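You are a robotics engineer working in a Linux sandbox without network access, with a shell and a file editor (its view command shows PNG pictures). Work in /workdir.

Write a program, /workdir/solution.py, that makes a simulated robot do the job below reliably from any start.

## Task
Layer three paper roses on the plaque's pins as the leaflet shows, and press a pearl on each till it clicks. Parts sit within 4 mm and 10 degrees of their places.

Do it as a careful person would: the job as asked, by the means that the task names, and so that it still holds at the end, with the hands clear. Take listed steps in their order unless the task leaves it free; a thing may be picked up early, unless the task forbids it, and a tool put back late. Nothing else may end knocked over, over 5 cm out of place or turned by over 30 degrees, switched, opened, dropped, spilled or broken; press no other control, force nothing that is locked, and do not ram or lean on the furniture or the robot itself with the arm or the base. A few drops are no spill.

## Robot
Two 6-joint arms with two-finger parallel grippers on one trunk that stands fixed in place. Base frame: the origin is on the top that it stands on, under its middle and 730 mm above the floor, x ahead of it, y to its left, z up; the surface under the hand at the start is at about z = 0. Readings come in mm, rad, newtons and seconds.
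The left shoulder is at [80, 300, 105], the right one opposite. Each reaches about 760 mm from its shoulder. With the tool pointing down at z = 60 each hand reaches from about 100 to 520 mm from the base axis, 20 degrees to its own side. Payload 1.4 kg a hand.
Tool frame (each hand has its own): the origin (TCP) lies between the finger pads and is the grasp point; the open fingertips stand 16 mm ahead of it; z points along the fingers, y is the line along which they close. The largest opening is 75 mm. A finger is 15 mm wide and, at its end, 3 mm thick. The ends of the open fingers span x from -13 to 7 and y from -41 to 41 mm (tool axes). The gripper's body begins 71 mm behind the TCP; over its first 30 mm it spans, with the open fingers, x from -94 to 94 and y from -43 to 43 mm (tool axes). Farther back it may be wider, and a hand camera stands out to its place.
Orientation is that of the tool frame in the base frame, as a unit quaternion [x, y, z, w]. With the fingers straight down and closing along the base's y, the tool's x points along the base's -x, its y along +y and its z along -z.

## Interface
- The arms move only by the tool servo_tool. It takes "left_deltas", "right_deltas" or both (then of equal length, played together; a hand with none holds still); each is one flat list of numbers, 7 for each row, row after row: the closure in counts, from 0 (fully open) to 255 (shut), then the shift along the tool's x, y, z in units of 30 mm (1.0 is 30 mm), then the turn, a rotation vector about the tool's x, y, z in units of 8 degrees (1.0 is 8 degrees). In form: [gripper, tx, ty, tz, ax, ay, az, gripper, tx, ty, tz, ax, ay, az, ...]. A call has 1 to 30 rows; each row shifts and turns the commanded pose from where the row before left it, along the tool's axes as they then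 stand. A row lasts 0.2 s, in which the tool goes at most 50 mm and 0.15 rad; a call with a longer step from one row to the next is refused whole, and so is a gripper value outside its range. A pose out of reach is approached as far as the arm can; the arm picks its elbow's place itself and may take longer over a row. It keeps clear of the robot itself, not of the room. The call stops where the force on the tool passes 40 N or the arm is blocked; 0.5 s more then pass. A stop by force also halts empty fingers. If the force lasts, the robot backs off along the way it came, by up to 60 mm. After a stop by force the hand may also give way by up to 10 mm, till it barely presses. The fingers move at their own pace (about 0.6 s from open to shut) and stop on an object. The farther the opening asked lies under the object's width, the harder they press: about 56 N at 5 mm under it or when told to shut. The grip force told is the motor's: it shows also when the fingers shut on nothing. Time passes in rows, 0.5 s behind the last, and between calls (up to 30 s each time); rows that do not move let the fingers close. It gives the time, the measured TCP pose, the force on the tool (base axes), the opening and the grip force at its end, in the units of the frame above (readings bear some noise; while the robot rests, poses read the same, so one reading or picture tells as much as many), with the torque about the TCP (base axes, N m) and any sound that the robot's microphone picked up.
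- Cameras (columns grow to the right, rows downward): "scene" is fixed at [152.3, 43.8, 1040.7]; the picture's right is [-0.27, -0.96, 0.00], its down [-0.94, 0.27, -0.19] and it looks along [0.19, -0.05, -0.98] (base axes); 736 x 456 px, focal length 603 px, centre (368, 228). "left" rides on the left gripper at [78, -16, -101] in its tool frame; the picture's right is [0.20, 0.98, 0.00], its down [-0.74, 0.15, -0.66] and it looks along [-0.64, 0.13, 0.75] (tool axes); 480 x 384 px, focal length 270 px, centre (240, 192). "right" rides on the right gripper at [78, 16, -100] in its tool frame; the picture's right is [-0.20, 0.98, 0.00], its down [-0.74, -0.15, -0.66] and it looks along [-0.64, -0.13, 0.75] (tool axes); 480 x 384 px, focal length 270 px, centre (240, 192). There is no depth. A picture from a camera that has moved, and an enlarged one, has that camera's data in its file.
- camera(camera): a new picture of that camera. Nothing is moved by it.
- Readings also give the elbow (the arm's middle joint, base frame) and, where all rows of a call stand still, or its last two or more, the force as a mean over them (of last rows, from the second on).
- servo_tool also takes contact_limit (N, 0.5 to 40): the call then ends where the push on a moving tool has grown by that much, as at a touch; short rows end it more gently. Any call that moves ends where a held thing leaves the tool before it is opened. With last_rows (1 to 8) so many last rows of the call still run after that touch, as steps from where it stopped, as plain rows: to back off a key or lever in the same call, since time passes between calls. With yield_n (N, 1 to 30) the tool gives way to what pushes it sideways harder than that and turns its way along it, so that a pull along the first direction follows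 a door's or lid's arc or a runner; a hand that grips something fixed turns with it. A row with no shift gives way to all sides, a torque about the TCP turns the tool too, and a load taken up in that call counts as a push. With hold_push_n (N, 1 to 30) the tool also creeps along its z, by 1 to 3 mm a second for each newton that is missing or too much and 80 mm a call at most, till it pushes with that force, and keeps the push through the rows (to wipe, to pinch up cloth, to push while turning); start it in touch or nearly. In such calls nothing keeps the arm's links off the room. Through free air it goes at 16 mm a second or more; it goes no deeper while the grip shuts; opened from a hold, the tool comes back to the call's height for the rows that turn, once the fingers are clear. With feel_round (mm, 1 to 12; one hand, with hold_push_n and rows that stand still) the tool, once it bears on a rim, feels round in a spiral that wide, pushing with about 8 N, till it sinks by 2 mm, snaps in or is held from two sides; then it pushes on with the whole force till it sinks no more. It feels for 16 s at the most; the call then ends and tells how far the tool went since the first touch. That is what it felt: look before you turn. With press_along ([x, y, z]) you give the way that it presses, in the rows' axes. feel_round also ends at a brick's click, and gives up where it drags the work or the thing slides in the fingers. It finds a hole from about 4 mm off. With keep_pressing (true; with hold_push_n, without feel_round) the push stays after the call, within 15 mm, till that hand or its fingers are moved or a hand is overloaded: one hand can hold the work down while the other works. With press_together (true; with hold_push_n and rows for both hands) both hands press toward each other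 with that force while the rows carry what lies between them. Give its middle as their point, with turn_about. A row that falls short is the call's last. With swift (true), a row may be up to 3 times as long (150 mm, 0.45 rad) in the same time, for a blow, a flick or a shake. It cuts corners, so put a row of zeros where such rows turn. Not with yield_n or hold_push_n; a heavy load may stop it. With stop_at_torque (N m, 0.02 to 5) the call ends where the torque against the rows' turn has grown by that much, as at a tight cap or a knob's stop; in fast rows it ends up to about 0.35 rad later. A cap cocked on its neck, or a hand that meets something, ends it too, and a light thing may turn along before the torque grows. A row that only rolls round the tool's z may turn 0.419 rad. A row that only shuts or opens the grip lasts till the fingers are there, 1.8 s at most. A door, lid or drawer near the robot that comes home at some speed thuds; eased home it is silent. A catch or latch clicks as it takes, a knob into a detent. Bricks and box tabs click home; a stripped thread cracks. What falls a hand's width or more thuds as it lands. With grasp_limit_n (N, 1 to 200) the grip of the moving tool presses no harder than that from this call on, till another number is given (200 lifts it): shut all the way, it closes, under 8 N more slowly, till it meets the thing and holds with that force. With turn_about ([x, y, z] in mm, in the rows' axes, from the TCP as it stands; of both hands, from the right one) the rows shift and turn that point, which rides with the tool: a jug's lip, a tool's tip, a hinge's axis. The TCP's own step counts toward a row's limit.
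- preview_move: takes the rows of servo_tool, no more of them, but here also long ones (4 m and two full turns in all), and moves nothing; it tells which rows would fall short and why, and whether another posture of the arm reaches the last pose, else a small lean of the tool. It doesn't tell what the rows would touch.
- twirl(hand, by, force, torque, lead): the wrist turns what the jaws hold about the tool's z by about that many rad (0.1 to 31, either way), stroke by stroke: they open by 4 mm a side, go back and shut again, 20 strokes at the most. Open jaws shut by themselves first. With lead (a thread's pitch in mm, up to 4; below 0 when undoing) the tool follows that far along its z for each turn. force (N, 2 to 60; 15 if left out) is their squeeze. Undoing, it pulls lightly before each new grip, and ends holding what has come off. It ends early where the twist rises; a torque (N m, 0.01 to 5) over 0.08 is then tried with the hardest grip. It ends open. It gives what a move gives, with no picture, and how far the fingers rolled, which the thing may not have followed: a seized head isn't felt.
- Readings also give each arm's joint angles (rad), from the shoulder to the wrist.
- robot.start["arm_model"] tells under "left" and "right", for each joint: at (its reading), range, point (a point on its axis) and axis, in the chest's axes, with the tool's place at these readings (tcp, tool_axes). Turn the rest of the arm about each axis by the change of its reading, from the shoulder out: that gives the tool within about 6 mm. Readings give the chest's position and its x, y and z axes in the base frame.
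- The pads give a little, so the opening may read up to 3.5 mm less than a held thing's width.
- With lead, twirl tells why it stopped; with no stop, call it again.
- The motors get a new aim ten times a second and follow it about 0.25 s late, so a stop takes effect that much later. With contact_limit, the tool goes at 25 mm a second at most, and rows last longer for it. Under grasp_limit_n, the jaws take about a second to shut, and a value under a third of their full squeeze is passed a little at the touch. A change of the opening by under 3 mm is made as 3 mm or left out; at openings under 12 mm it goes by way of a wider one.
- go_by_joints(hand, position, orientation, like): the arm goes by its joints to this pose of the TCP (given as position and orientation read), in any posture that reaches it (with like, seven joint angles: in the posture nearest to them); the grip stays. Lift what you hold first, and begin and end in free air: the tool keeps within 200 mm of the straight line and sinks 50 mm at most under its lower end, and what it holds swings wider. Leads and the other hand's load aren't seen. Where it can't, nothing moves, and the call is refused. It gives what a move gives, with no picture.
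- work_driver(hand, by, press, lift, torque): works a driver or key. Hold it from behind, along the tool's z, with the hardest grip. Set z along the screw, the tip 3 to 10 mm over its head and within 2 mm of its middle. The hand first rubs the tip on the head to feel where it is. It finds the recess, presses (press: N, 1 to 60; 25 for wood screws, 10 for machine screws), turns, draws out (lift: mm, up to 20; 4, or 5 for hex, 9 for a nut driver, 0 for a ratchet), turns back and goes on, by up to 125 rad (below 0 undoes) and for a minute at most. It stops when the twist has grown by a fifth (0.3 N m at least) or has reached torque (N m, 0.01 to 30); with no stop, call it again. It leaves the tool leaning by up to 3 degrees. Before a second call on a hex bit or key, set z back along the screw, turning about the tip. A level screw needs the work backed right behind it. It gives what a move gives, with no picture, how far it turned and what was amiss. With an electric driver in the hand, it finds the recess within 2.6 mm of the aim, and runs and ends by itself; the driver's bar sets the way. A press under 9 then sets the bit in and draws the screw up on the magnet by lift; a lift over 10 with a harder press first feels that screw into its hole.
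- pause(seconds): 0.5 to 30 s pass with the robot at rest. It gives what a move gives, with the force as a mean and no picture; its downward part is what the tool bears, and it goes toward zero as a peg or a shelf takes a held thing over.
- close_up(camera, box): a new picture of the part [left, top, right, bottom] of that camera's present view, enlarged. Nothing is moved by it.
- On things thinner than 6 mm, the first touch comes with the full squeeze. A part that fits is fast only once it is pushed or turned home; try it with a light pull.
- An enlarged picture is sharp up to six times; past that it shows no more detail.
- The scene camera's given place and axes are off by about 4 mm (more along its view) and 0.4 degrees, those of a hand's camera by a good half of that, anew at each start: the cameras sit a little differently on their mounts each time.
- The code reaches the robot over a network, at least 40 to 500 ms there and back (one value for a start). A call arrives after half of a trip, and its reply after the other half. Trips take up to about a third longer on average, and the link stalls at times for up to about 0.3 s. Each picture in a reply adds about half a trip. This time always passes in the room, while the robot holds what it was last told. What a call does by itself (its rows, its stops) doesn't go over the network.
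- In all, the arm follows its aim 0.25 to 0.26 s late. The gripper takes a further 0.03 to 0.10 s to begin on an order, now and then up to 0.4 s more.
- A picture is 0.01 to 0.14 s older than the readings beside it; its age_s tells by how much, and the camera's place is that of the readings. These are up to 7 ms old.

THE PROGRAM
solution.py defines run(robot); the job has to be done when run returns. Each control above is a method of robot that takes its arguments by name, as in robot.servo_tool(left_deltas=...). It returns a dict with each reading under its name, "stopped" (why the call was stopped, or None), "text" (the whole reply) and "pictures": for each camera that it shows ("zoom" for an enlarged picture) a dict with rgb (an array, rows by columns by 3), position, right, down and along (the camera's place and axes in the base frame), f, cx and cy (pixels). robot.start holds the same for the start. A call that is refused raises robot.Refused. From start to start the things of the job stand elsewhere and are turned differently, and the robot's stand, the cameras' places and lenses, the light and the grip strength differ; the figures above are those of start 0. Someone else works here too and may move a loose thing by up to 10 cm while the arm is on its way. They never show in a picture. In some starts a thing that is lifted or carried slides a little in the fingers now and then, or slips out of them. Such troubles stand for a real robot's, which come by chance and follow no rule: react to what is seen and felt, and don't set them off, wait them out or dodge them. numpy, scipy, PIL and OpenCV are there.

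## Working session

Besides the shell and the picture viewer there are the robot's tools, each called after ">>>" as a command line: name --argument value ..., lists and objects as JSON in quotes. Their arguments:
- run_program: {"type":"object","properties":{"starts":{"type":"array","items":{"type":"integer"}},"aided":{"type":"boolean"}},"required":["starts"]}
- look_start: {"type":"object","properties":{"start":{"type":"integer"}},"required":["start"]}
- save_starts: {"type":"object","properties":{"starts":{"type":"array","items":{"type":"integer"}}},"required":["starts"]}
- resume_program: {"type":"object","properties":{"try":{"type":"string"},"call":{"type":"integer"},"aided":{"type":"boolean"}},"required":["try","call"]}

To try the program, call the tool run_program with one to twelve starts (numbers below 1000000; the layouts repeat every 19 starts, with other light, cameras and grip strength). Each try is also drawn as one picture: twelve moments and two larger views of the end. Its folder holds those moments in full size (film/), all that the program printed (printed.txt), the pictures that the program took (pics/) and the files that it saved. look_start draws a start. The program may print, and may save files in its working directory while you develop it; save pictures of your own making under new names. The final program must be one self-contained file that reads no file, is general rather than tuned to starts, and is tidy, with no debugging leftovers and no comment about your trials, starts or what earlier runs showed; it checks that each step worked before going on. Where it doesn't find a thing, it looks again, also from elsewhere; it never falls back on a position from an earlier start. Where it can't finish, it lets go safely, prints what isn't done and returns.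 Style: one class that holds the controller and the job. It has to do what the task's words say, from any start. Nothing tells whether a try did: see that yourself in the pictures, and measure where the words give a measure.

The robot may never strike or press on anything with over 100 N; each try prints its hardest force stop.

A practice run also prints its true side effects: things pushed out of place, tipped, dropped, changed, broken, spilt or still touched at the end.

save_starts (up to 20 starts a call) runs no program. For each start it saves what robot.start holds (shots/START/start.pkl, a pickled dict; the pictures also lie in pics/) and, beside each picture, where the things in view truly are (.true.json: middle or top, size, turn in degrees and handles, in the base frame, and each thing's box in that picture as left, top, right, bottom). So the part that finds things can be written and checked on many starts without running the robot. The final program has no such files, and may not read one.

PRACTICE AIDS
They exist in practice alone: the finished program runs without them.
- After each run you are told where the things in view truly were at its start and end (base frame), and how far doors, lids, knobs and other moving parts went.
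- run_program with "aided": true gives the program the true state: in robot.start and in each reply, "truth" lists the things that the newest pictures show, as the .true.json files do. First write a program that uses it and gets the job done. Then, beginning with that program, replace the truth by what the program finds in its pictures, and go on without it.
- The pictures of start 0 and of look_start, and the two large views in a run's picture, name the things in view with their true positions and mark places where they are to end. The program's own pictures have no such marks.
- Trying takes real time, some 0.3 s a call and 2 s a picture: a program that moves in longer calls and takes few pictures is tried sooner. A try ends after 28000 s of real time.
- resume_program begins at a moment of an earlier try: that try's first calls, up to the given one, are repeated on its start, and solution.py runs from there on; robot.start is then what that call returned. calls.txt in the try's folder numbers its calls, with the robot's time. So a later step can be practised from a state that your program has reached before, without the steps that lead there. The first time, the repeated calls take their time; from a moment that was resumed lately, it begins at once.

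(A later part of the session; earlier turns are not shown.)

```bash
cd /workdir && cat src/d_parts.py src/e_plan.py
```

```text
    # ---------------------------------------------------------------- finding the parts

    def ground(self, places):
        """Height of the table, the mat or the plaque under these places."""
        on_plaque = (abs((places[..., :2] - self.plaque[:2]) @ self.plaque_frame()[:2, :2]) < PLAQUE_HALF).all(-1)
        return np.where(on_plaque, PLAQUE_TOP, MAT_TOP * (abs(places[..., :2] - self.mat) < MAT_HALF).all(-1))

    def in_workspace(self, place):
        behind_leaflet = place[0] > self.mat[0] + LEAFLET_FOOT and abs(place[1] - self.mat[1]) < LEAFLET_HALF + 100
        return box_distance(place[:2] - self.mat, MAT_HALF) < 160 and not behind_leaflet

    @staticmethod
    def paint(view, points):
        """Mask of what the hull of these points covers in a view."""
        mask = np.zeros(view.rgb.shape[:2], np.uint8)
        if carry(inverse(view.pose), points)[:, 2].min() > 20:
            cv2.fillConvexPoly(mask, cv2.convexHull((project(view, points) * 16).astype(np.int32)), 1, shift=4)
        return mask > 0

    def colours(self, view):
        """Masks of the parts' colours, judged against the mat's; yellow must be stronger against the wooden table."""
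        level = np.log((cv2.GaussianBlur(view.rgb.astype(np.float32), (0, 0), 0.8) + 4) / (view.mat_colour + 4))
        red, blue, light = level[..., 0] - level[..., 1], level[..., 2] - level[..., 1], level.mean(2)
        behind = on_level(view, np.dstack(np.indices(red.shape)[::-1]), MAT_TOP)[..., :2]
        over_mat = (abs(behind - self.mat) < MAT_HALF - 9).all(2)
        pink = (red > 0.18) & (blue > 0.17)
        pink &= ~ndimage.binary_propagation(opened((red > 0.4) & (red - blue > 0.5), 2), mask=red > 0.18)
        return dict(green=(red < -0.33) & (blue < -0.22), teal=(red < -0.48) & (blue >= -0.22), pink=pink,
                    yellow=(blue < np.where(over_mat, -0.26, np.minimum(-0.47 + 0.25 * light, -0.38))) & (red > -0.25),
                    white=(blue - red + 0.25 * light > 0.17) & (abs(red + 0.12) < 0.16) & (light > -0.1))

    def read_colours(self, view, scale):
        """Give a view a map for each colour: 1 where it shows it, -1 where it doesn't, 0 where it can't tell."""
        free, masks = view.free > 0, self.colours(view)
        for index, height in enumerate(self.heights):
            foot = self.pin(index) * [1, 1, 0] + PLAQUE_TOP * UP
            free &= ~self.paint(view, np.vstack([foot + circle(4, 8), foot + circle(4, 8) + 33 * UP]))
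            if height:
                free &= ~self.paint(view, np.vstack([foot + circle(31) + 7 * UP, foot + circle(15) + (8 + 7 * height) * UP]))
        band = carry(self.plaque_frame(), [(x, y, z) for x in (-66, -42) for y in (-118, 118) for z in (MAT_TOP, PLAQUE_TOP)])
        masks["teal"] &= ~self.paint(view, band)
        for colour in ("green",) + ROSES:
            filled = np.zeros(free.shape, np.uint8)
            patches = opened(masks[colour] & free, 0.7 * scale).astype(np.uint8)
            for contour in cv2.findContours(patches, cv2.RETR_EXTERNAL, cv2.CHAIN_APPROX_SIMPLE)[0]:
                cv2.fillPoly(filled, [cv2.convexHull(contour) if colour == "green" else contour], 1)
            masks[colour] = filled > 0
        masks["white"] = opened(masks["white"], 1.5 * scale)
        view.maps = {colour: ((2 * mask - 1) * free).astype(np.float32) for colour, mask in masks.items()}
        view.maps["yellow"] *= masks["yellow"] | (view.rgb[..., 0] < 248) | (view.rgb[..., 1] < 225)
        view.maps["white"] *= ~opened(masks["white"], 10 * scale)
        light = np.log(view.rgb.astype(np.float32) + 8).max(2)
        dip = cv2.morphologyEx(cv2.GaussianBlur(light, (0, 0), 0.4 * scale), cv2.MORPH_BLACKHAT, np.ones((int(8 * scale),) * 2))
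        view.slopes = slopes(view, 0.25 * scale)
        view.maps["hole"] = cv2.GaussianBlur(np.minimum(dip / 0.4, 1) * free, (0, 0), 1.2 * scale)

    def resting(self, kind, centres, axes):
        """Middles, skins and normals of parts with these axes, let down onto the ground at these places."""
        points, normals = (each @ standing(axes).transpose(0, 2, 1) for each in self.skins[kind])
        points = points + centres[:, None] * [1, 1, 0]
        lift = (self.ground(points) - points[..., 2]).max(1)
        lift = np.where(axes[:, 2] == -1, np.maximum(lift, self.ground(centres) + MIDDLE), lift)
        return np.c_[centres[:, :2], lift], points + lift[:, None, None] * UP, normals

    def agreement(self, part, view, centres, points, normals):
        """Areas of these skins: where a view bears them out, where it doesn't, and all that faces it."""
        facing = np.maximum(np.einsum("hpi,hi->hp", normals, unit(view.pose[:3, 3] - centres)), 0)
        pixels = project(view, points)
        seen = sample(view.maps[part.colour], pixels)
        if part.kind == "pearl":
            sleeve = self.skins["pearl"][0][:, 2] < SLEEVE - MIDDLE
            seen = np.where(sleeve, sample(view.maps["yellow"], pixels), seen)
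        return (facing * np.maximum(seen, 0)).sum(1), (facing * np.maximum(-seen, 0)).sum(1), facing.sum(1)

    @staticmethod
    def pearl_edges(view, centres, axes):
        """The share of these pearls' outlines along which a view shows an edge."""
        across = circle(1, 36) @ standing(unit(centres.mean(0) - view.pose[:3, 3])).T
        along = axes @ across.T
        spokes = across - along[..., None] * axes[:, None]
        profile = np.array(PROFILES["pearl"]) - (0, MIDDLE)
        corner = profile[(np.dstack([np.linalg.norm(spokes, axis=2), along]) @ profile.T).argmax(2)]
        pixels = project(view, centres[:, None] + unit(spokes + 1e-9) * corner[..., :1] + axes[:, None] * corner[..., 1:])
        sides = (np.roll(pixels, -1, 1) - pixels)[:, :, None] + 1e-9
        pixels = pixels[:, :, None] + sides * np.array([[1 / 6], [3 / 6], [5 / 6]])
        strength = edge_strength(view.slopes, pixels, unit(sides)[..., ::-1] * (1, -1)) * sample(view.free, pixels)
        length = np.linalg.norm(sides, axis=3)
        return ((strength / (strength + 0.012)) * length).sum((1, 2)) / (3 * length.sum((1, 2)))

    @staticmethod
    def hub_edges(kind, view, centres, axes):
        """The share of these layers' flat undersides round which a view shows an edge."""
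        spokes = circle(1) @ standing(axes).transpose(0, 2, 1)
        rims = (centres - MIDDLE * axes)[:, None] + PROFILES[kind][0][0] * spokes
        strength = edge_strength(view.slopes, *outline(view, rims, np.cross(axes[:, None], spokes)))
        return (strength / (strength + 0.012)).mean(1)

    def fit_scores(self, part, centres, axes):
        """Middles of a part let down at these places with these axes, and how well each fits its sightings."""
        centres, points, normals = self.resting(part.kind, centres, axes)
        total, width = 0.0, WIDTHS[part.kind]
        for view in part.sightings:
            borne, belied, _ = self.agreement(part, view, centres, points, normals)
            if part.kind == "pearl":
                total = total + borne - 0.4 * belied + 150 * self.pearl_edges(view, centres, axes)
            else:
                facing = (unit(view.pose[:3, 3] - centres) * axes).sum(1)
                hole = sample(view.maps["hole"], project(view, centres + axes * (HUB * (facing[:, None] > 0) - MIDDLE)))
                hub = self.hub_edges(part.kind, view, centres, axes) - 0.7
                total = total + borne - belied + 2 * width * hole * (abs(facing) > 0.5) + 12 * width * hub * (facing < -0.3)
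        return centres, total

    def polish(self, part, centre, axis, keeps_tilt):
        """Score, middle and axis of the best fit near a guess."""
        for spread in (2.5, 1.6, 1.0, 0.6, 0.35, 0.2):
            steps = np.vstack([np.zeros(6), self.random.normal(size=(40, 6))]) * spread
            axes = unit(axis + 0.08 * steps[:, 3:])
            if keeps_tilt:
                axes = np.c_[unit(axes[:, :2] + 1e-9) * np.hypot(*axis[:2]), np.full(len(axes), axis[2])]
            centres, scores = self.fit_scores(part, centre + steps[:, :3], axes)
            centre, axis = centres[scores.argmax()], axes[scores.argmax()]
        return scores.max(), centre, axis

    def fit_part(self, part):
        """Set the part where, and as, it fits its sightings best: at rest, unless leaning on something fits clearly better."""
        eye, width = part.sightings[-1].pose[:3, 3], WIDTHS[part.kind]

        def best_of(axes, count, keeps_tilt):
            centres = np.tile(part.centre, (len(axes), 1))
            for _ in range(2):
                heights = self.resting(part.kind, centres, axes)[0][:, 2:]
                centres = eye + (part.centre - eye) * (heights - eye[2]) / (part.centre[2] - eye[2])
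            order = np.argsort(-self.fit_scores(part, centres, axes)[1])
            starts = [order[0]]
            for each in order[:40]:
                if (axes[starts] @ axes[each]).max() < 0.85 and len(starts) < count:
                    starts.append(each)
            return max((self.polish(part, centres[each], axes[each], keeps_tilt) for each in starts), key=lambda fit: fit[0])

        fits = []
        for tilt in np.radians(RESTS[part.kind]):
            axes = np.unique((circle(np.sin(tilt), 24) + np.cos(tilt) * UP).round(9), axis=0)
            fits.append(best_of(axes, 3, True))
        _, part.centre, _ = max(fits, key=lambda fit: fit[0])
        score, centre, axis = best_of(np.vstack([part.axis, unit(self.random.normal(size=(200, 3)))]), 6, False)
        at_edge = np.ptp(self.ground(centre + circle(width / 2, 16))) > 0
        fits.append((score - max(0.6 * width, 14) * len(part.sightings) * (1 if at_edge else 4), centre, axis))
        part.fits = fits  # DEV
        part.score, part.centre, part.axis = max(fits, key=lambda fit: fit[0])

    def judge(self, part, view):
        """The shares of a part that a view can judge and that it bears out, and the part's mask there."""
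        lying = self.resting(part.kind, part.centre[None], part.axis[None])
        borne, belied, whole = (each[0] for each in self.agreement(part, view, *lying))
        return (borne + belied) / whole, borne / (borne + belied + 1e-6), self.paint(view, lying[1][0])

    def blobs(self, view, colour, taken):
        """Patches of a colour that no known part explains: their middles near the ground, their lengths and masks."""
        _, labels, stats, middles = cv2.connectedComponentsWithStats(((view.maps[colour] > 0) & ~taken).astype(np.uint8))
        for label in np.flatnonzero(stats[1:, 4] >= 12) + 1:
            centre = on_level(view, middles[label], MAT_TOP + MIDDLE)
            centre = on_level(view, middles[label], self.ground(centre) + MIDDLE)
            sight = centre - view.pose[:3, 3]
            if -sight[2] > 0.5 * np.linalg.norm(sight) and self.in_workspace(centre):
                spots = unit(rays(view, np.argwhere(labels == label)[:, ::-1])) * np.linalg.norm(sight)
                breadth, length = 4 * np.sqrt(np.linalg.eigvalsh(np.cov(spots.T))[1:])
                yield centre, breadth, length, labels == label

    def stands_out(self, view, patch):
        """Whether a white patch is neither glare nor a corner of the plaque."""
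        corners = [(*(PLAQUE_HALF * (x, y)), z) for x in (-1, 1) for y in (-1, 1) for z in (MAT_TOP, PLAQUE_TOP)]
        on_plaque = self.paint(view, carry(self.plaque_frame(), corners))[patch].mean() > 0.5
        return not on_plaque and np.median(view.rgb[patch]) > 1.55 * np.median(view.rgb[widened(patch, 6) & ~widened(patch, 3)])

    def forget(self, part):
        self.parts = [each for each in self.parts if each is not part]
        self.last_seen[part.kind, part.colour] = part.centre

    def observe(self, hand, view, but=None):
        """Bring the list of loose parts up to date with the view that the hand has."""
        self.read_colours(view, 1.3)
        taken = np.zeros(view.free.shape, bool)
        for part in self.parts:
            judged, borne, mask = self.judge(part, view)
            in_plain_view = judged > 0.7 and unit(view.pose[:3, 3] - part.centre)[2] > 0.65
            if part is not but and in_plain_view and borne < (0.12 if part.kind == "pearl" else 0.3):
                self.forget(part)
            else:
                taken |= widened(mask, 4 + 0.12 * np.sqrt(mask.sum()))
        for colour, possible in KINDS_OF_COLOUR.items():
            for centre, breadth, length, patch in self.blobs(view, colour, taken):
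                kinds = [kind for kind in possible if 0.55 < length / WIDTHS[kind] < 1.5 and breadth > 0.25 * WIDTHS[kind]]
                whole = (view.free[widened(patch, 2)] > 0).mean() > 0.97
                if kinds and whole and not taken[widened(patch, 1)].any() and (colour != "white" or self.stands_out(view, patch)):
                    part = self.name_blob(self.enlarge(hand, view, centre, 0.6 * length + 18), kinds, colour, centre)
                    if part:
                        self.parts.append(part)
                        taken |= widened(self.judge(part, view)[2], 3)

    def name_blob(self, close, kinds, colour, centre):
        """The part that an enlarged patch of colour is, if any."""
        self.read_colours(close, close.scale)
        found = []
        for kind in kinds:
            part = Record(kind=kind, colour="white" if kind == "pearl" else colour, centre=centre, axis=UP, sightings=[close])
            self.fit_part(part)
            if self.is_borne_out(part, close):
                found.append(part)
        return max(found, key=lambda part: part.score, default=None)

    def is_borne_out(self, part, close):
        """Whether an enlarged view shows this part, with little of its colour round it."""
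        judged, borne, mask = self.judge(part, close)
        rim = widened(mask, 3.5 * close.scale) & ~widened(mask, 1.5 * close.scale)
        spill = (close.maps["yellow" if part.kind == "pearl" else part.colour][rim] > 0).sum() / max(rim.sum(), 1)
        if part.kind == "pearl":
            edges = self.pearl_edges(close, part.centre[None], part.axis[None])[0]
            fits = borne > 0.15 and edges > 0.7
        else:
            edges, fits = 0, borne > 0.77
        part.quality = judged, borne, spill, edges  # DEV
        return fits and judged > 0.4 and spill < 0.25 and self.in_workspace(part.centre)

    # ---------------------------------------------------------------- planning

    @staticmethod
    def foot(hand):
        return hand.points[0, :2] + hand.errors[18:20]

    def bearing(self, hand, places):
        outward = places[..., :2] - self.foot(hand)
        return np.arctan2(outward[..., 1], outward[..., 0])

    def distance(self, hand, places):
        return np.linalg.norm(places[..., :2] - self.foot(hand), axis=-1)

    def nearest_hand(self, place):
        return min(self.hands.values(), key=lambda hand: self.distance(hand, place))

    @staticmethod
    def gripper_points(opening):
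        """Points round the fingers, the gripper's body and the camera, in the tool frame."""
        finger = [(x, opening / 2 + y, z) for z, back, thick in ((16, -4, 3), (4, -16, 5), (-8, -27, 7), (-30, -47, 15))
                  for x in (7, (7 + back) / 2, back) for y in (0, thick)]
        body = [(x, y, -66) for x in np.linspace(-97, 97, 7) for y in (0, 23, 46)]
        rear = [(x, y, -104) for x in (-97, 108) for y in (0, 23, 46)]
        half = np.array(finger + body + rear)
        return np.vstack([half, half * [1, -1, 1]])

    def gaps(self, points, but):
        """How far points are from the things on the mat and round it, but for one part."""
        flat, height = points[..., :2], points[..., 2]
        on_plaque = (flat - self.plaque[:2]) @ self.plaque_frame()[:2, :2]
        blocks = [(box_distance(on_plaque, PLAQUE_HALF), PLAQUE_TOP - 4)]
        for index, count in enumerate(self.heights):
            apart = np.linalg.norm(on_plaque - PINS[index], axis=-1)
            blocks += [(apart - 7, PIN_TOP + 10 * (count == len(STEPS)))] + [(apart - 29, PLAQUE_TOP + 9 + 5.5 * count)] * (count > 0)
        for part in self.parts:
            if part is not but:
                radius = WIDTHS[part.kind] / 2 + 3 * (part.kind == "pearl")
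                blocks.append((np.linalg.norm(flat - part.centre[:2], axis=-1) - radius,
                               part.centre[2] + 8 + 0.7 * radius * np.hypot(*part.axis[:2])))
        leaflet = np.maximum(self.mat[0] + LEAFLET_FOOT + LEAFLET_SLOPE * height - flat[..., 0],
                             abs(flat[..., 1] - self.mat[1]) - LEAFLET_HALF)
        return np.min([leaflet] + [np.maximum(outside, height - top) for outside, top in blocks], 0)

    def crowding(self, poses, part):
        """A cost for each tool pose that grows as the open gripper comes near other things."""
        points = self.gripper_points(WIDTHS[part.kind] + SPARE_OPENING) @ poses[:, :3, :3].transpose(0, 2, 1) + poses[:, None, :3, 3]
        over_mat = np.maximum(box_distance(points[..., :2] - self.mat, MAT_HALF), points[..., 2] + 4 - MAT_TOP)
        gaps = np.min([self.gaps(points, part), over_mat, points[..., 2] + 4], 0)
        return np.maximum(5.5 - gaps.min(1), 0) ** 2

    def grasp(self, part, heading, lean, depth=1.0):
        """Tool pose that holds a part at its widest, with the fingertips as deep as its support allows."""
        rotation, widest = attitude(heading, lean), part.centre + 4 * part.axis
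        reserve = 7.0 if part.kind != "pearl" else 3.5 if part.axis[2] > 0.8 else 5.5
        pose = pose_with(rotation, widest, (0.5 + 5 * np.sin(lean), 0, TIP - reserve * depth))
        support = (part.centre + self.skins[part.kind][0] @ standing(part.axis).T)[:, 2].min()
        lowest = carry(pose, [(7, 0, TIP), (-4, 0, TIP)])[:, 2].min()
        return pose @ frame(None, (0, 0, -max(support + 1.5 - lowest, 0) / np.cos(lean)))

    def over_pin(self, hand, index, lean, base, gap):
        """Tool pose that holds a part's base, a point of the tool, this far over a pin's tip."""
        return pose_with(attitude(self.bearing(hand, self.pin(index)), lean), self.pin(index) + gap * UP, base)

    def plan(self, part, index, variety):
        """The best grasp of a part, to take it to a pin or else to set it down upright and within better reach."""
        ways = [(heading, lean, depth) for heading in np.radians(np.arange(0, 360, 10)) for lean in LEANS for depth in (1.0, 0.55)]
        poses = np.array([self.grasp(part, *way) for way in ways])
        ready = part.axis[2] == 1 and self.is_on_level(part)
        ends = FLIP_LEANS if part.axis[2] < -0.3 and part.kind != "pearl" else LEANS
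        options = []
        for (heading, lean, depth), pose, cost in zip(ways, poses, self.crowding(poses, part)):
            tilt = np.arctan2(part.axis[:2] @ (np.cos(heading), np.sin(heading)), part.axis[2])
            skew = np.arcsin(abs(pose[:3, 1] @ part.axis))
            cost += 3 * (depth < 1) + 2 * abs(lean) + variety * self.random.random() ** 0.3
            for hand in self.hands.values():
                twist = abs((heading - self.bearing(hand, part.centre) + np.pi) % (2 * np.pi) - np.pi)
                effort = cost + 0.7 * twist ** 2 + self.distance(hand, part.centre) / 400
                if ready and 0 <= lean <= np.radians(HOLE_IN_VIEW[part.kind]):
                    options.append((effort + 3 * lean, hand, pose, lean, None))
                for end in ends[np.argsort(abs(ends - lean - tilt))[:3]]:
                    left = np.hypot(lean + tilt - end, skew)
                    if part.kind != "pearl" or left < np.radians(29):
                        options.append((effort + 9 + 2 * abs(end) + (left / 0.17) ** 2 + (skew / 0.14) ** 2, hand, pose, lean, end))
                if part.kind == "pearl" and part.axis[2] < 0.8:
                    options.append((effort + 27 + (min(skew, np.pi / 2 - skew) / 0.25) ** 2, hand, pose, lean, lean))
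        best, least, strains = None, np.inf, {}
        for cost, hand, pose, lean, end in sorted(options, key=lambda option: option[0]):
            if cost >= least:
                break
            plan = Record(part=part, hand=hand, pose=pose, lean=lean, end=end, index=index)
            picking, putting = (hand.side, pose.tobytes()), (hand.side, end, lean)
            if picking not in strains:
                strains[picking] = 0.2 * self.strain(hand, pose)
            if putting not in strains and strains[picking] < np.inf:
                if end is None:
                    strains[putting] = self.strain(hand, self.over_pin(hand, index, lean, (0, 0, TIP + 6), 4))
                else:
                    strains[putting] = np.inf if self.plan_put(plan, end) is None else 0.0
            cost += strains[picking] + strains.get(putting, 0)
            if cost < least:
                best, least = plan, cost
        if best is None:
            raise RuntimeError("no hand can take it where it lies")
        return best

    def strain(self, hand, pose):
        """A cost of a tool pose that grows as the elbow straightens, which makes the arm unsteady."""
        joints = self.reach(hand, pose, 0.065)
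        return np.inf if joints is None else (max(1.05 - joints[2], 0) / 0.13) ** 2

    def is_on_level(self, part):
        heights = self.ground(part.centre + circle(4, 8))
        return np.ptp(heights) == 0 and abs(part.centre[2] - MIDDLE - heights[0]) < 0.3

    def plan_put(self, plan, lean):
        """Tool pose that sets the grasped part down at a free spot of the mat, handy for its pin."""
        hand, part = plan.hand, plan.part
        held = inverse(plan.pose) @ frame(standing(part.axis), part.centre)
        level = attitude(0, lean) @ held[:3, :3]
        height = MAT_TOP - (self.skins[part.kind][0] @ level[2]).min()
        spots = np.mgrid[-125:126:25, -340:341:25].reshape(2, -1).T + self.mat
        spots = np.c_[spots, np.full(len(spots), height)]
        room = np.minimum(self.gaps(spots * [1, 1, 0] + MAT_TOP * UP, part) - WIDTHS[part.kind] / 2, 45)
        usable = (room > 10) & (self.distance(hand, spots) > 170) & (self.distance(hand, spots) < 480)
        spots, room = spots[usable], room[usable]
        server = self.nearest_hand(self.pin(plan.index))
        cost = ((45 - room) / 12) ** 2 + np.maximum(self.distance(server, spots) - 370, 0) / 15 + abs(self.distance(hand, spots) - 290) / 100
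        cost += np.linalg.norm(spots - self.pin(plan.index), axis=1) / 150
        twists = np.radians([0, 40, -40, 80, -80])
        poses = np.array([pose_with(attitude(self.bearing(hand, spot) + twist, lean), spot, held[:3, 3])
                          for twist in twists for spot in spots]).reshape(-1, 4, 4)
        if not len(poses):
            return None
        lowest = (poses[:, 2] @ np.array([(7, 0, TIP, 1), (-4, 0, TIP, 1)]).T).min(1)
        poses[:, 2, 3] += np.maximum(MAT_TOP + 1.5 - lowest, 0)
        cost = np.tile(cost, len(twists)) + np.repeat(twists ** 2, len(spots)) + self.crowding(poses, part)
        if part.kind == "pearl" and level[2, 2] < 0.8:
            dome_outward = ((poses[:, :2, :3] @ held[:3, 2]) * unit(poses[:, :2, 3] - self.foot(server))).sum(1)
            cost += 8 * np.maximum(dome_outward + 0.2, 0)
        for each in np.argsort(cost):
            if cost[each] < 40 and self.reach(hand, poses[each], 0.07) is not None:
                return poses[each]
        return None
```

```bash
cd /workdir && cat src/f_round.py src/g_hold.py src/h_job.py src/y_tmp.py
```

```text
    # ---------------------------------------------------------------- looking round

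    def round_foot(self, hand, radius, outward, height, lean):
        """Tool pose at a distance from the arm's foot, so many degrees to its own side."""
        heading = np.radians(outward) * (1 if hand.side == "left" else -1)
        place = self.foot(hand) + radius * np.array([np.cos(heading), np.sin(heading)])
        return pose_with(attitude(heading, np.radians(lean)), np.r_[place, height])

    @staticmethod
    def raised(pose, height):
        """A tool pose, lifted so that the fingertips are at least at this height."""
        return nudged(pose, np.r_[0, 0, max(height - carry(pose, (0, 0, TIP))[2], 0), 0, 0, 0])

    def park(self, hand):
        if not hand.parked:
            self.go(hand, [self.raised(self.tool(hand), 120), self.round_foot(hand, 170, 20, 170, 15)])
            hand.parked = True

    def travel(self, hand, pose):
        """Take the tool up, over and down to a pose, with the other hand out of the way."""
        for other in self.hands.values():
            if other is not hand:
                self.park(other)
        hand.parked = False
        here = self.tool(hand)
        way = difference(pose, here)
        if np.hypot(*way[:2]) < 10 and np.linalg.norm(way[3:]) < 0.2:
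            return self.go(hand, [pose])
        over = [self.raised(each, CLEAR_HEIGHT) for each in (here, pose) if carry(each, (0, 0, TIP))[2] < CLEAR_HEIGHT - 5]
        return self.go(hand, over + [pose])

    def calibrate(self, hand):
        """Learn an arm's errors over the mat, and tie the arm to the mat's middle. Gives the views."""
        views = [self.view_of(self.robot.start["pictures"][hand.side])]
        self.fit_mount(hand, views)
        self.locate(hand, views[0])
        for place in FIRST_LOOKS:
            self.go(hand, [self.round_foot(hand, *place)])
            views.append(self.look(hand))
        self.park(hand)
        lines = np.round(np.vstack([view.on_grid for view in views]) / GRID).astype(int)
        if len(lines) < 200:
            raise RuntimeError("the mat is not in view")
        ahead = np.convolve(np.bincount(lines[:, 0].clip(0)), np.ones(int(2 * MAT_HALF[0] / GRID))).argmax()
        rows, counts = np.unique(lines[:, 1], return_counts=True)
        side = 1 if hand.side == "left" else -1
        last_lines = np.array([ahead, side * (side * rows[counts >= 8]).max()]) * GRID
        middle = last_lines - (MAT_HALF - GRID / 2) * (1, side)
        self.mat = middle if self.mat is None else self.mat
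        hand.errors[18:20] += self.mat - middle
        hand.knows_mat = True
        for view in views:
            view.pose[:2, 3] += self.mat - middle
        return views

    def look_at(self, place, height=110.0):
        """Look at a place of the table from above, with the nearer hand; from higher up beyond the mat's ends."""
        hand = self.nearest_hand(place)
        radius = np.clip(self.distance(hand, place) - 30, 140, 430)
        outward = np.degrees(self.bearing(hand, place)) * (1 if hand.side == "left" else -1)
        height += 25 * (abs(place[1] - self.mat[1]) > MAT_HALF[1] - 80)
        self.travel(hand, self.round_foot(hand, radius, np.clip(outward, -75, 75), height, -8 * (radius < 220)))
        if hand.opening < FULL_OPENING - 5:
            self.set_grip(hand, FULL_OPENING)
        return hand, self.look(hand)

    def search(self, is_found, near, rounds=3):
        """Look the table over, from near a place outward and then again from elsewhere, till something is found."""
        for offset, height in (((0, 0), 110), ((-60, 80), 140), ((10, -50), 105))[:rounds]:
            last = np.asarray(near[:2])
            places = [last, *(np.mgrid[-170:151:160, -400:401:160].reshape(2, -1).T + self.mat + offset)]
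            while places and not is_found():
                hand = self.nearest_hand(last)
                cost = [np.linalg.norm(each - last) + np.linalg.norm(each - near[:2]) + 150 * (self.nearest_hand(each) is not hand)
                        for each in places]
                last = places.pop(int(np.argmin(cost)))
                self.observe(*self.look_at(last, height))
        return is_found()

    # ---------------------------------------------------------------- taking and setting down

    def settle(self, hand, point, goal, sideways, upward, tries=4):
        """Bring a point of the tool to a goal, going by the arm's readings; True if it was there already."""
        for count in range(tries):
            place = carry(self.tool(hand), point)
            miss = goal - place
            if np.hypot(*miss[:2]) < sideways and abs(miss[2]) < upward:
                return count == 0
            self.shift(hand, place, miss * [1, 1, abs(miss[2]) > 0.7 * upward])
        return False

    def inspect(self, hand, part):
        """Look closely at a part; False if it is gone or doesn't lie as was thought."""
        view = self.look(hand)
        self.observe(hand, view, part)
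        centre, axis = part.centre, part.axis
        close = self.enlarge(hand, view, centre, WIDTHS[part.kind] / 2 + 16)
        self.read_colours(close, close.scale)
        part.sightings = [close] if part.kind == "pearl" else part.sightings[-2:] + [close]
        self.fit_part(part)
        if len(part.sightings) > 1 and min(self.judge(part, each)[1] for each in part.sightings) < 0.85:
            part.sightings = [close]
            self.fit_part(part)
        if not self.is_borne_out(part, close):
            self.forget(part)
            self.observe(hand, view)
            return False
        sure = part.axis[2] == 1 or part.kind == "pearl" or len(part.sightings) > 1
        return sure and np.linalg.norm(part.centre - centre) < 6 and part.axis @ axis > 0.975

    def pick(self, plan):
        """Close the fingers on a part; False if that didn't work."""
        hand, part = plan.hand, plan.part
        width, before = WIDTHS[part.kind], part.centre
        self.travel(hand, nudged(plan.pose, np.r_[0, 0, 32, 0, 0, 0]))
        self.set_grip(hand, width + SPARE_OPENING)
        if not self.inspect(hand, part):
            return False
        plan.pose = nudged(plan.pose, np.r_[part.centre - before, 0, 0, 0])
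        self.go(hand, [nudged(plan.pose, np.r_[0, 0, 1.5, 0, 0, 0])], 10)
        self.settle(hand, (0, 0, TIP), carry(plan.pose, (0, 0, TIP)), 1.3, 1.2)
        self.set_grip(hand, 0, 8, grasp_limit_n=SQUEEZE[part.kind])
        if not -4 < hand.opening - width < (5 if part.kind == "pearl" else 2):
            self.misses.append(part.centre)
            self.forget(part)
            self.let_go(hand, width + SPARE_OPENING)
            return False
        plan.pose, plan.width, hand.load = self.tool(hand), hand.opening, plan
        self.forget(part)
        return True

    def let_go(self, hand, opening):
        """Open the fingers and lift them clear."""
        hand.load = None
        self.set_grip(hand, opening, 2)
        self.go(hand, [nudged(self.tool(hand), np.r_[0, 0, 32, 0, 0, 0])], 15)

    def put_down(self, plan):
        """Set the held part down on a free spot, and see how it lies there."""
        hand, part = plan.hand, plan.part
        held = inverse(plan.pose) @ frame(standing(part.axis), part.centre)
        pose = self.plan_put(plan, plan.lean if plan.end is None else plan.end)
        if pose is None:
            raise RuntimeError("there is no room to set it down")
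        self.travel(hand, nudged(pose, np.r_[0, 0, 20, 0, 0, 0]))
        self.look(hand)
        self.go(hand, [nudged(pose, np.r_[0, 0, 1.5, 0, 0, 0])], 10)
        self.settle(hand, (0, 0, TIP), carry(pose, (0, 0, TIP)), 4.0, 1.0)
        self.last_seen[part.kind, part.colour] = (self.tool(hand) @ held)[:3, 3]
        self.let_go(hand, WIDTHS[part.kind] + SPARE_OPENING)
        self.set_grip(hand, FULL_OPENING)
        self.observe(hand, self.look(hand))

    # ---------------------------------------------------------------- building the roses

    def measure_hold(self, plan):
        """Find the base of a part in the tool's frame, while it is held but still stands on the ground."""
        hand, part = plan.hand, plan.part
        view = self.look(hand)
        tool, base = self.tool(hand), part.centre - MIDDLE * UP
        base = carry(tool, carry(inverse(tool), base) * (1, 0, 1))
        close = self.enlarge(hand, view, base + HUB * UP, 15)
        pixel, clarity = self.find_mark(close, part.kind, base, UP, 3.5)
        plan.base, plan.axis = carry(inverse(tool), on_level(close, pixel, part.centre[2] - MIDDLE)), UP @ tool[:3, :3]
        plan.clarity = clarity
        if clarity < 1.3 or abs(plan.base[1]) > 2:
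            raise RuntimeError("it doesn't sit straight in the fingers")

    def check_hold(self, plan, view):
        """Make sure that the part hasn't slid in the fingers."""
        tool = self.tool(plan.hand)
        base = carry(tool, plan.base)
        close = self.enlarge(plan.hand, view, base + HUB * UP, 15)
        pixel, clarity = self.find_mark(close, plan.part.kind, base, tool[:3, :3] @ plan.axis, 3.5)
        plan.slid = (pixel - project(close, base)) / close.scale, clarity
        if np.linalg.norm(pixel - project(close, base)) > 0.7 * close.scale:
            raise RuntimeError("it has slid in the fingers")

    def look_at_plaque(self, hand):
        view = self.look(hand)
        self.sees_plaque = self.track_plaque(view)
        if not self.sees_plaque:
            raise RuntimeError("the plaque isn't where it was")
        return view

    def line_up(self, hand, point, index, offset, tolerance):
        """Bring a point of the tool to an offset from a pin's tip, by eye."""
        for _ in range(8):
            self.look_at_plaque(hand)
            if self.settle(hand, point, self.pin(index) + offset, tolerance, 1.7, 1):
                break

    def thread(self, plan):
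        """Slide the held part onto its pin."""
        hand, index, is_pearl = plan.hand, plan.index, plan.part.kind == "pearl"
        deep_enough = 4.0 if is_pearl else 5.5

        def depth():
            return PIN_TOP - carry(self.tool(hand), plan.base)[2]

        for offset in ((0, 0), (0.8, 0), (-0.4, 0.7), (-0.4, -0.7)):
            self.travel(hand, self.over_pin(hand, index, plan.lean, plan.base, 7))
            view = self.look_at_plaque(hand)
            self.check_hold(plan, view)
            self.settle(hand, plan.base, self.pin(index) + (*offset, 3.5), 1.0, 1.7, 2)
            self.line_up(hand, plan.base, index, (*offset, 3), 0.5)
            for _ in range(7):
                if depth() < deep_enough + 1:
                    base = carry(self.tool(hand), plan.base)
                    self.shift(hand, base, np.r_[(self.pin(index) - base)[:2] + offset, -3.5])
            if is_pearl and depth() < deep_enough + 1:
                self.bear_down(hand, 22, lambda: depth() > deep_enough + 1)
            if self.has_clicked:
                return
            self.check_hold(plan, self.look_at_plaque(hand))
            if depth() > deep_enough:
                return
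        raise RuntimeError("it doesn't go on its pin")

    def is_on_pin(self, kind, index):
        """Whether a look at a pin shows a pearl on it, or its topmost hub as high as the next layer's should be."""
        pin = self.pin(index)
        hand = min(self.hands.values(), key=lambda hand: np.linalg.norm(self.tool(hand)[:3, 3] - pin))
        self.travel(hand, self.over_pin(hand, index, 0, (0, 0, TIP), 36))
        view = self.look_at_plaque(hand)
        pin, hub = self.pin(index), PLAQUE_TOP + self.heights[index] * PITCH + HUB
        close = self.enlarge(hand, view, np.r_[pin[:2], hub], 22)
        close.slopes = slopes(close, 1.3)
        if kind == "pearl":
            centres = pin + np.mgrid[-1:1.1:0.25, -1:1.1:0.25, -2:4.1:0.5].reshape(3, -1).T
            self.seat_info = self.pearl_edges(close, centres, UP + 0 * centres).max()
            return self.pearl_edges(close, centres, UP + 0 * centres).max() > 0.7
        toward = unit((close.pose[:3, 3] - pin) * (1, 1, 0))
        spokes = circle(1)[circle(1) @ toward > 0.2]
        rises, plays = np.mgrid[PLAQUE_TOP - PIN_TOP:0:0.25, -0.9:0.91:0.15].reshape(2, -1, 1, 1)
        arcs = pin + rises * UP + plays * np.cross(UP, toward) + HOLE * spokes
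        score = np.sqrt(edge_strength(close.slopes, *outline(close, arcs, np.cross(UP, spokes)))).mean(1)
        self.seat_info = PIN_TOP + rises[score.argmax()].item() - hub, score.max() / np.median(score)
        return abs(PIN_TOP + rises[score.argmax()].item() - hub) < 0.45 * PITCH and score.max() > 1.8 * np.median(score)

    def press(self, index):
        """Press the pearl on a pin with the shut fingertips till it clicks."""
        hand, tips, top = self.nearest_hand(self.pin(index)), np.array([1.5, 0, TIP]), PEARL - 6.5

        def is_through():
            miss = carry(self.tool(hand), tips) - self.pin(index)
            return self.has_clicked or miss[2] < top - 6.5 or np.hypot(*miss[:2]) > 4.5

        self.set_grip(hand, 0, 4)
        for most in (38, 46, 54):
            self.travel(hand, self.over_pin(hand, index, 0, tips, top + 7))
            self.line_up(hand, tips, index, (0, 0, top + 3), 0.9)
            self.settle(hand, tips, self.pin(index) + (top - 0.5) * UP, 1.5, 1.0, 2)
            self.bear_down(hand, most, is_through)
            if self.has_clicked:
                return
        raise RuntimeError("the pearl doesn't click")

    # ---------------------------------------------------------------- the job

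    def locate_plaque(self, views=()):
        """Find the plaque in these views, and else look the mat over for it."""
        views = list(views)
        for offset in ((-50, 0), (-50, 160), (-50, -160), (-130, 80), (-130, -80), (70, 80), (70, -80), (-50, 0)):
            guess = self.find_plaque(views)
            if guess is not None:
                self.plaque = guess
                views.append(self.look_at(guess[:2])[1])
                self.sees_plaque = self.track_plaque(views[-1])
                if self.sees_plaque:
                    return
            views.append(self.look_at(self.mat + offset, 150)[1])
        raise RuntimeError("the plaque is not in view")

    def recover(self):
        """Get the hands empty and under control, and the plaque in view, after a step that failed."""
        for hand in self.hands.values():
            plan = hand.load
            if plan:
                self.last_seen[plan.part.kind, plan.part.colour] = self.tool(hand)[:3, 3]
                self.note(self.robot.pause(seconds=0.8))
                if self.has_clicked or hand.opening < plan.width - 5:
                    hand.load = None
                    self.set_grip(hand, plan.width + 8, 4)
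            if hand.adrift:
                self.regain(hand)
            if hand.load:
                self.put_down(plan)
        if not self.sees_plaque:
            self.locate_plaque()

    def bring(self, kind, index, variety):
        """One try at leaving a part on a pin; False where the part only was set upright or looked at anew."""
        colour = dict(leaf="green", pearl="white").get(kind, ROSES[index])
        server = self.nearest_hand(self.pin(index))

        def candidates():
            return [part for part in self.parts if (part.kind, part.colour) == (kind, colour)]

        def effort(part):
            misses = sum(np.linalg.norm(part.centre - place) < 15 for place in self.misses)
            return self.distance(server, part.centre) - 150 * (part.axis[2] == 1) + 200 * misses

        if not self.search(candidates, self.last_seen.get((kind, colour), self.pin(index))):
            raise LookupError("it is nowhere to be seen")
        plan = self.plan(min(candidates(), key=effort), index, variety)
        if not self.pick(plan):
            return False
        if plan.end is not None:
            self.put_down(plan)
            return False
        self.measure_hold(plan)
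        self.last_seen[kind, colour] = self.pin(index)
        self.thread(plan)
        self.let_go(plan.hand, WIDTHS[kind] + 8)
        return True

    def add(self, kind, index):
        """Put a part on a pin, and press it home if it is a pearl; where a try fails, try in other ways."""
        trouble, may_be_on, self.has_clicked = "it can't be taken", False, False
        for attempt in range(24):
            try:
                self.recover()
                if self.has_clicked or (may_be_on and self.is_on_pin(kind, index)):
                    if kind == "pearl" and not self.has_clicked:
                        self.press(index)
                    self.heights[index] += 1
                    return
                may_be_on = self.bring(kind, index, max(attempt - 3, 0) * 2.0)
            except (RuntimeError, self.robot.Refused) as error:
                trouble, may_be_on = error, True
                self.trouble(error)
        raise LookupError(trouble)

    def build(self):
        self.locate_plaque([view for hand in self.hands.values() for view in self.calibrate(hand)])
        self.search(lambda: len(self.parts) >= len(STEPS) * len(ROSES), self.mat + (0, MAT_HALF[1]), 1)
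        for kind in STEPS:
            for index in range(len(ROSES)):
                self.add(kind, index)
        for hand in self.hands.values():
            self.park(hand)

    def __init__(self, robot):
        self.robot = robot
        self.hands = {side: self.new_hand(side) for side in SIDES} if robot else {}
        self.plaque = self.mat = None
        self.parts, self.last_seen = [], {}
        self.heights, self.misses = [0] * len(ROSES), []
        self.has_clicked = self.sees_plaque = False
        self.skins = {kind: skin(kind) for kind in STEPS}
        self.random = np.random.default_rng(0)
```

```bash
cd /workdir && cat solution.py dev.py lm.py ld.py t57.py t58.py t41.py
```

```text
import sys,os; sys.path.insert(0,'/workdir')
from dev import *
def mapping(S,J):
    import core
    H=J.hands['left']; J.calibrate(H); core.CAMERA_ROOM=0
    J.go(H,[J.round_foot(H,300,0,100,0)])
    for out in (0,-60):
      for z in (14,46,90):
        for tw in (0,45,90,-60):
          for lean in (36,20,0,-20,-36):
            aim=H.aim.copy(); rows=[]; rs=[]; last=J.chain(H,aim)[0]
            for r in range(290,69,-10):
                b=rad(out); P=pose_with(attitude(b+rad(tw),rad(lean)),np.r_[H.points[0,:2]+r*np.array([np.cos(b),np.sin(b)]),z])
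                d=inverse(last)@P; last=P; rows+=[H.grip,*(d[:3,3]/30),*(turn_vector(d[:3,:3])/rad(8))]; rs.append(r)
            try: t=S.r.preview_move(left_deltas=[float(x) for x in rows])['text']
            except S.Refused as e: t=str(e)
            S.p('MAP',out,z,tw,lean,t.replace('\n',' | ')[:900])
def flips(S,J):
    J.locate_plaque([view for hand in J.hands.values() for view in J.calibrate(hand)])
    J.search(lambda: len(J.parts)>=15,J.mat+(0,380),1)
    for n,kind in enumerate(('small','medium','large','leaf')*2):
      try:
        J.recover(); S.tag=('flip',kind)
        c=[p for p in J.parts if p.kind==kind and p.axis[2]==1 and not hasattr(p,'done')]
        p=min(c,key=lambda p:J.distance(J.nearest_hand(p.centre),p.centre)); H=J.nearest_hand(p.centre)
        opts=[(J.crowding(J.grasp(p,h,rad(-36))[None],p)[0]+J.strain(H,J.grasp(p,h,rad(-36))),h) for h in rad(np.arange(0,360,10))]
        pl=Record(part=p,hand=H,pose=J.grasp(p,min(opts)[1],rad(-36)),lean=rad(-36),end=0,index=1)
        if min(opts)[0]>10 or not J.pick(pl): continue
        spots=np.mgrid[-40:81:20,-300:301:20].reshape(2,-1).T+J.mat; spots=spots[(J.distance(H,spots)>340)&(J.distance(H,spots)<440)]
        sp=spots[J.gaps(np.c_[spots,9+0*spots[:,0]],None).argmax()]; b=J.bearing(H,sp)
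        J.travel(H,pose_with(attitude(b,0),np.r_[sp,150]))
        path=[H.joints]
        J.go(H,[pose_with(attitude(b,rad(l)),np.r_[sp,z]) for l,z in((45,160),(85,165),(100,165))])
        H.load=None; J.set_grip(H,75,4)
        J.go(H,[pose_with(attitude(b,rad(l)),np.r_[sp,z]) for l,z in((85,170),(45,160),(0,120))])
        n0=set(map(id,J.parts)); J.observe(H,J.look(H)); new=[q for q in J.parts if id(q) not in n0]
        S.p('DROPPED',kind,'at',sp,[desc(q) for q in new])
        for q in new[:1]:
            q.done=1; b=J.bearing(H,q.centre); S.tag=('dropped',kind)
            for tw,l,z in((0,0,50),(50,20,50),(-50,-20,50),(0,0,110)):
                J.travel(H,pose_with(attitude(b+rad(tw),rad(l)),np.r_[q.centre[:2],z])); v=J.look(H); J.enlarge(H,v,q.centre,WIDTHS[kind]/2+16)
      except (RuntimeError,S.Refused,ValueError) as e: J.trouble(e)
def run(robot):
    S=Spy(robot); S.budget=1100
    J=Dev(S); n=int(os.getcwd().split('start')[-1])
    try: mapping(S,J) if n==900 else flips(S,J) if n in(901,903) else J.build()
    except BaseException as e: S.p('END',traceback.format_exc())
    S.p('done',J.heights,'cpu',time.process_time()); S.save()
import sys,pickle,time,traceback; sys.path.insert(0,'/workdir')
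from core import *
np.set_printoptions(precision=2,suppress=True,linewidth=220)
def pack(r):
    r=dict(r); r['pictures']={k:dict(v,rgb=None,jpg=cv2.imencode('.jpg',np.asarray(v['rgb'])[...,::-1],[cv2.IMWRITE_JPEG_QUALITY,97,cv2.IMWRITE_JPEG_SAMPLING_FACTOR,cv2.IMWRITE_JPEG_SAMPLING_FACTOR_444])[1].tobytes()) for k,v in (r.get('pictures') or {}).items()}; return r
def unjpg(b): return np.ascontiguousarray(cv2.imdecode(np.frombuffer(b,np.uint8),1)[...,::-1])
class Spy:
    def __init__(s,robot): s.r=robot; s.start=robot.start; s.Refused=robot.Refused; s.log=[('start',{},robot.start)]; s.out=open('out.txt','w',buffering=1); s.clock=0; s.tag=None; s.budget=400; s.f=open('log.stream','wb'); s.done=0
    def __getattr__(s,n):
        def f(**k):
            if len(s.log)>s.budget: raise KeyboardInterrupt('budget')
            s.save()
            try: r=getattr(s.r,n)(**k)
            except s.Refused as e: s.p('   !! refused',n,e); raise
            s.log.append((n,dict(k,tag=s.tag),pack(r))); s.clock=r.get('clock',s.clock)
            extra=[l for l in r['text'].split('\n') if not l.startswith(('clock','left_','right_','chest','left joints allow','right joints allow'))]
            if n not in('camera','close_up') and (r['stopped'] or extra): s.p('   !!',n,r['stopped'],extra)
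            return r
        return f
    def p(s,*a): print(f'[{len(s.log)-1:3d} {s.clock:5.0f}]',*[round(float(x),2) if isinstance(x,(float,np.floating)) else x for x in a],file=s.out)
    def save(s):
        while s.done<len(s.log): pickle.dump(s.log[s.done],s.f); s.log[s.done]=None; s.done+=1
        s.f.flush()
rad=np.radians
def bearing(H,p): return np.arctan2(p[1]-H.points[0,1],p[0]-H.points[0,0])
def held(R,tip,off=(0,0,TIP)): return frame(R,np.asarray(tip,float)-R@off)
def desc(p): return f"{p.kind} {p.colour} {p.centre.round(1)} tilt {np.degrees(np.arccos(p.axis[2])):.0f} az {np.degrees(np.arctan2(p.axis[1],p.axis[0])):.0f} n{len(p.sightings)} q{np.round(getattr(p,'quality',0),2)}"
def pdesc(J,pl):
    R=pl.pose[:3,:3]; return f"{pl.hand.side} head {np.degrees(np.arctan2(-R[0,1],R[1,1])):.0f} (bear {np.degrees(J.bearing(pl.hand,pl.part.centre)):.0f} r {J.distance(pl.hand,pl.part.centre):.0f}) lean {np.degrees(pl.lean):.0f} end {None if pl.end is None else round(np.degrees(pl.end))} crowd {J.crowding(pl.pose[None],pl.part)[0]:.1f}"

class Dev(RoseJob):
    def stash(s,v,**k):
        s.robot.log[-1][1]['view']={**{a:b for a,b in vars(v).items() if a not in('free','maps','on_grid','rgb','slopes')},'grid':len(getattr(v,'on_grid',())),'mat':s.mat,'plaque':s.plaque,'heights':list(s.heights),**k}; v.call=len(s.robot.log)-1
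    def look(s,h):
        v=super().look(h); s.stash(v,tool=s.tool(h),mount=h.mount,opening=h.opening); return v
    def enlarge(s,h,v,p,r):
        z=super().enlarge(h,v,p,r); s.stash(z,point=p,tool=s.tool(h),mount=h.mount,opening=h.opening,why=sys._getframe(1).f_code.co_name,load=h.load and h.load.part.kind); return z
    def name_blob(s,close,kinds,colour,centre):
        r=super().name_blob(close,kinds,colour,centre)
        s.robot.p('   unnamed',kinds,colour,centre.round()) if r is None else s.robot.p('   found',desc(r))
        return r
    def trouble(s,e): s.robot.p('TROUBLE',repr(e),[f.name for f in traceback.extract_tb(e.__traceback__)][2:])
    def add(s,kind,index):
        s.robot.p('=====',kind,index); s.robot.tag=(kind,index); return super().add(kind,index)
    def plan(s,*a):
        t=time.process_time(); pl=super().plan(*a); s.robot.p('plan',desc(pl.part),'|',pdesc(s,pl),f'{time.process_time()-t:.1f}s'); return pl
    def inspect(s,h,p):
        r=super().inspect(h,p); s.robot.p('  inspect',r,desc(p)); return r
    def pick(s,pl):
        r=super().pick(pl); s.robot.p('  pick',r,'opening',pl.hand.opening); return r
    def put_down(s,pl):
        s.robot.p('  put_down'); super().put_down(pl); s.robot.p('  put at',s.last_seen[pl.part.kind,pl.part.colour])
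    def measure_hold(s,pl):
        try: super().measure_hold(pl)
        finally: s.robot.p('  hold',getattr(pl,'base',None),'tilt',np.degrees(getattr(pl,'axis',UP)[:2]),'clarity',getattr(pl,'clarity',None))
    def check_hold(s,pl,v):
        try: super().check_hold(pl,v)
        finally: s.robot.p('  check',getattr(pl,'slid',None),'base-pin',carry(s.tool(pl.hand),pl.base)-s.pin(pl.index),'axis',np.degrees((s.tool(pl.hand)[:3,:3]@pl.axis)[:2]),'open',pl.hand.opening)
    def line_up(s,h,point,index,offset,tol):
        n=len(s.robot.log); super().line_up(h,point,index,offset,tol); s.robot.p('  lined',len(s.robot.log)-n,'calls',carry(s.tool(h),point)-s.pin(index),'plaque',s.plaque*[1,1,57.3])
    def bear_down(s,h,most,thru):
        a=s.tool(h)[:3,3]; super().bear_down(h,most,thru); s.robot.p('  bore',most,s.tool(h)[:3,3]-a,'clicked',s.has_clicked)
    def track_plaque(s,v):
        a=s.plaque; r=super().track_plaque(v)
        if not r or np.linalg.norm((s.plaque-a)*[1,1,100])>1: s.robot.p('   plaque',r,(s.plaque-a)*[1,1,57.3],v.plaque_fit)
        return r
    def is_on_pin(s,*a):
        r=super().is_on_pin(*a); s.robot.p('  seated',r,getattr(s,'seat_info','')); return r
def getview(log,i):
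    v=Record(**log[i][1]['view']); v.rgb=list(log[i][2]['pictures'].values())[0]['rgb']; h=Record(side=v.side,mount=v.mount,opening=v.opening); v.free=RoseJob.free_of_gripper(h,v)
    J=RoseJob(None); J.mat,J.plaque,J.heights=v.mat,v.plaque,v.heights; return J,v
import sys,pickle,numpy as np,cv2,glob,os
def tile(ims,cols,w,out='tmp/a.png'):
    ims=[cv2.resize(i,(w,int(w*.8)),interpolation=cv2.INTER_AREA if i.shape[1]>w else cv2.INTER_CUBIC) for i in ims]
    while len(ims)%cols: ims.append(0*ims[0])
    cv2.imwrite(out,np.vstack([np.hstack(ims[k:k+cols]) for k in range(0,len(ims),cols)])[...,::-1])
class Pic(dict):
    def __getitem__(s,k):
        if k=='rgb' and 'jpg' in s: return np.ascontiguousarray(cv2.imdecode(np.frombuffer(s['jpg'],np.uint8),1)[...,::-1])
        return dict.__getitem__(s,k)
def load(run):
    d=sorted(glob.glob(f'/workdir/runs/{run}*'),key=len)[0]
    if os.path.exists(d+'/log.pkl'): return pickle.load(open(d+'/log.pkl','rb'))
    log=[]; f=open(d+'/log.stream','rb')
    while 1:
        try: e=pickle.load(f)
        except Exception: break
        e[2]['pictures']={k:Pic(v) for k,v in e[2]['pictures'].items()}; log.append(e)
    return log
def lab(im,t): im=np.ascontiguousarray((255*(im/255)**.8).astype('u1')); cv2.putText(im,str(t),(4,18),0,.6,(255,255,0),2); return im
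def pic(log,i): return list(log[int(i)][2]['pictures'].values())[0]['rgb']
if __name__=='__main__':
    log=load(sys.argv[1])
    tile([lab(pic(log,i),i) for i in sys.argv[4:]],int(sys.argv[2]),int(sys.argv[3]))
from rp import *
def layers():
    data=pickle.load(open('tmp/layers.pkl','rb'))
    for d in data:
        v=d['view']; v.rgb=cv2.imdecode(v.jpg,1); h=Record(side=v.side,mount=v.mount,opening=v.opening); v.free=RoseJob.free_of_gripper(h,v)
        J=RoseJob(None); J.mat,J.plaque,J.heights=v.mat,v.plaque,v.heights; d['J']=J
        yield d
from ld import *
t=time.time()
for d in layers():
    if len(sys.argv)>1 and not d['state'].startswith(tuple(sys.argv[1:])): continue
    v=d['view']; J=d['J']; J.read_colours(v,v.scale)
    m=cv2.erode((v.maps[d['colour']]>0).astype('u1'),np.ones((3,3))); ys,xs=np.nonzero(m); k=np.hypot(*(np.c_[xs,ys]-project(v,d['centre'])).T)<WIDTHS[d['kind']]/2*v.scale*1.3
    c=on_level(v,(xs[k].mean(),ys[k].mean()),16); c=on_level(v,(xs[k].mean(),ys[k].mean()),J.ground(c)+7)
    p=Record(kind=d['kind'],colour=d['colour'],centre=c,axis=UP,sightings=[v]); J.fit_part(p); ok=J.is_borne_out(p,v)
    W=WIDTHS[p.kind]
    print(d['run'][9:],d['i'],d['state'],'|',desc(p),ok,'rel',np.round([(f[0]-p.score)/W for f in p.fits],1),'hub',J.hub_edges(p.kind,v,p.fits[-2][1][None],-UP[None]).round(2),'d',(p.centre-d['centre']).round(1))
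print(time.time()-t)
from rp import *
import re
rows=[]
for d in sorted(glob.glob('runs/01[78]_start*')):
    if int(d.split('start')[1])>100: continue
    log=load(d[5:]); side=None; kind=None; lean=None
    L=open(d+'/out.txt').read().split('\n')
    for k,l in enumerate(L):
        if '=====' in l: kind=l.split()[-2]
        m=re.search(r'\| (left|right) head.* lean (-?\d+) end',l)
        if m: side,lean=m.group(1),int(m.group(2))
        m=re.match(r'\[ *(\d+) +\d+\] +lined (\d+) calls \[([^\]]*)\]',l)
        if m and 'check' in L[k-1]:
            i=int(m.group(1)); j=max(x for x in range(i+1) if side+'_joint angles' in log[x][2]); q=log[j][2][side+'_joint angles']; p=log[j][2][side+'_position']
            arr=re.search(r'base-pin \[([^\]]*)\]',L[k-1]).group(1)
            nx=[x for x in L[k+1:k+4] if 'check' in x or '!!' in x][:1]; nx=nx[0] if nx else ''
            m2=re.search(r'array\(\[([^\]]*)\]\).*base-pin \[([^\]]*)\]',nx)
            rows.append((round(q[3],2),d[5:],i,kind,side,round(np.hypot(p[0]-60,abs(p[1])-300 if (p[1]>0)==(side=='left') else abs(p[1])+300)),lean,int(m.group(2)),np.array(arr.split(),float),np.array(m.group(3).split(),float),np.array(m2.group(1).replace(',',' ').split(),float) if m2 else None,np.array(m2.group(2).split(),float) if m2 else None))
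pickle.dump(rows,open('tmp/thr.pkl','wb'))
for r in sorted(rows,key=lambda r:r[0]):
    bad=r[10] is None or np.linalg.norm(r[10])>0.7 or r[11][2]>-5.5
    if r[0]<1.15 or bad: print(*r,'BAD'*int(bad))
print(len(rows))
from dev import *
from lm import *
for run in ('017_start0','017_start3','017_start5','017_start8'):
    L=load(run)
    for i in range(len(L)):
        if L[i][0]=='close_up':
            V=L[i][1]['view']
            if (V['why']=='inspect' and L[i][1]['tag'][0]=='pearl') or (V['why']=='observe' and V['scale']>5.5):
                J,v=getview(L,i); J.read_colours(v,v.scale)
                if (v.maps['white']>0).mean()<0.002 and V['why']=='observe': continue
                p=Record(kind='pearl',colour='white',centre=v.point,axis=UP,sightings=[v]); J.fit_part(p); ok=J.is_borne_out(p,v)
                print(run[-1],i,V['why'],ok,desc(p))
```

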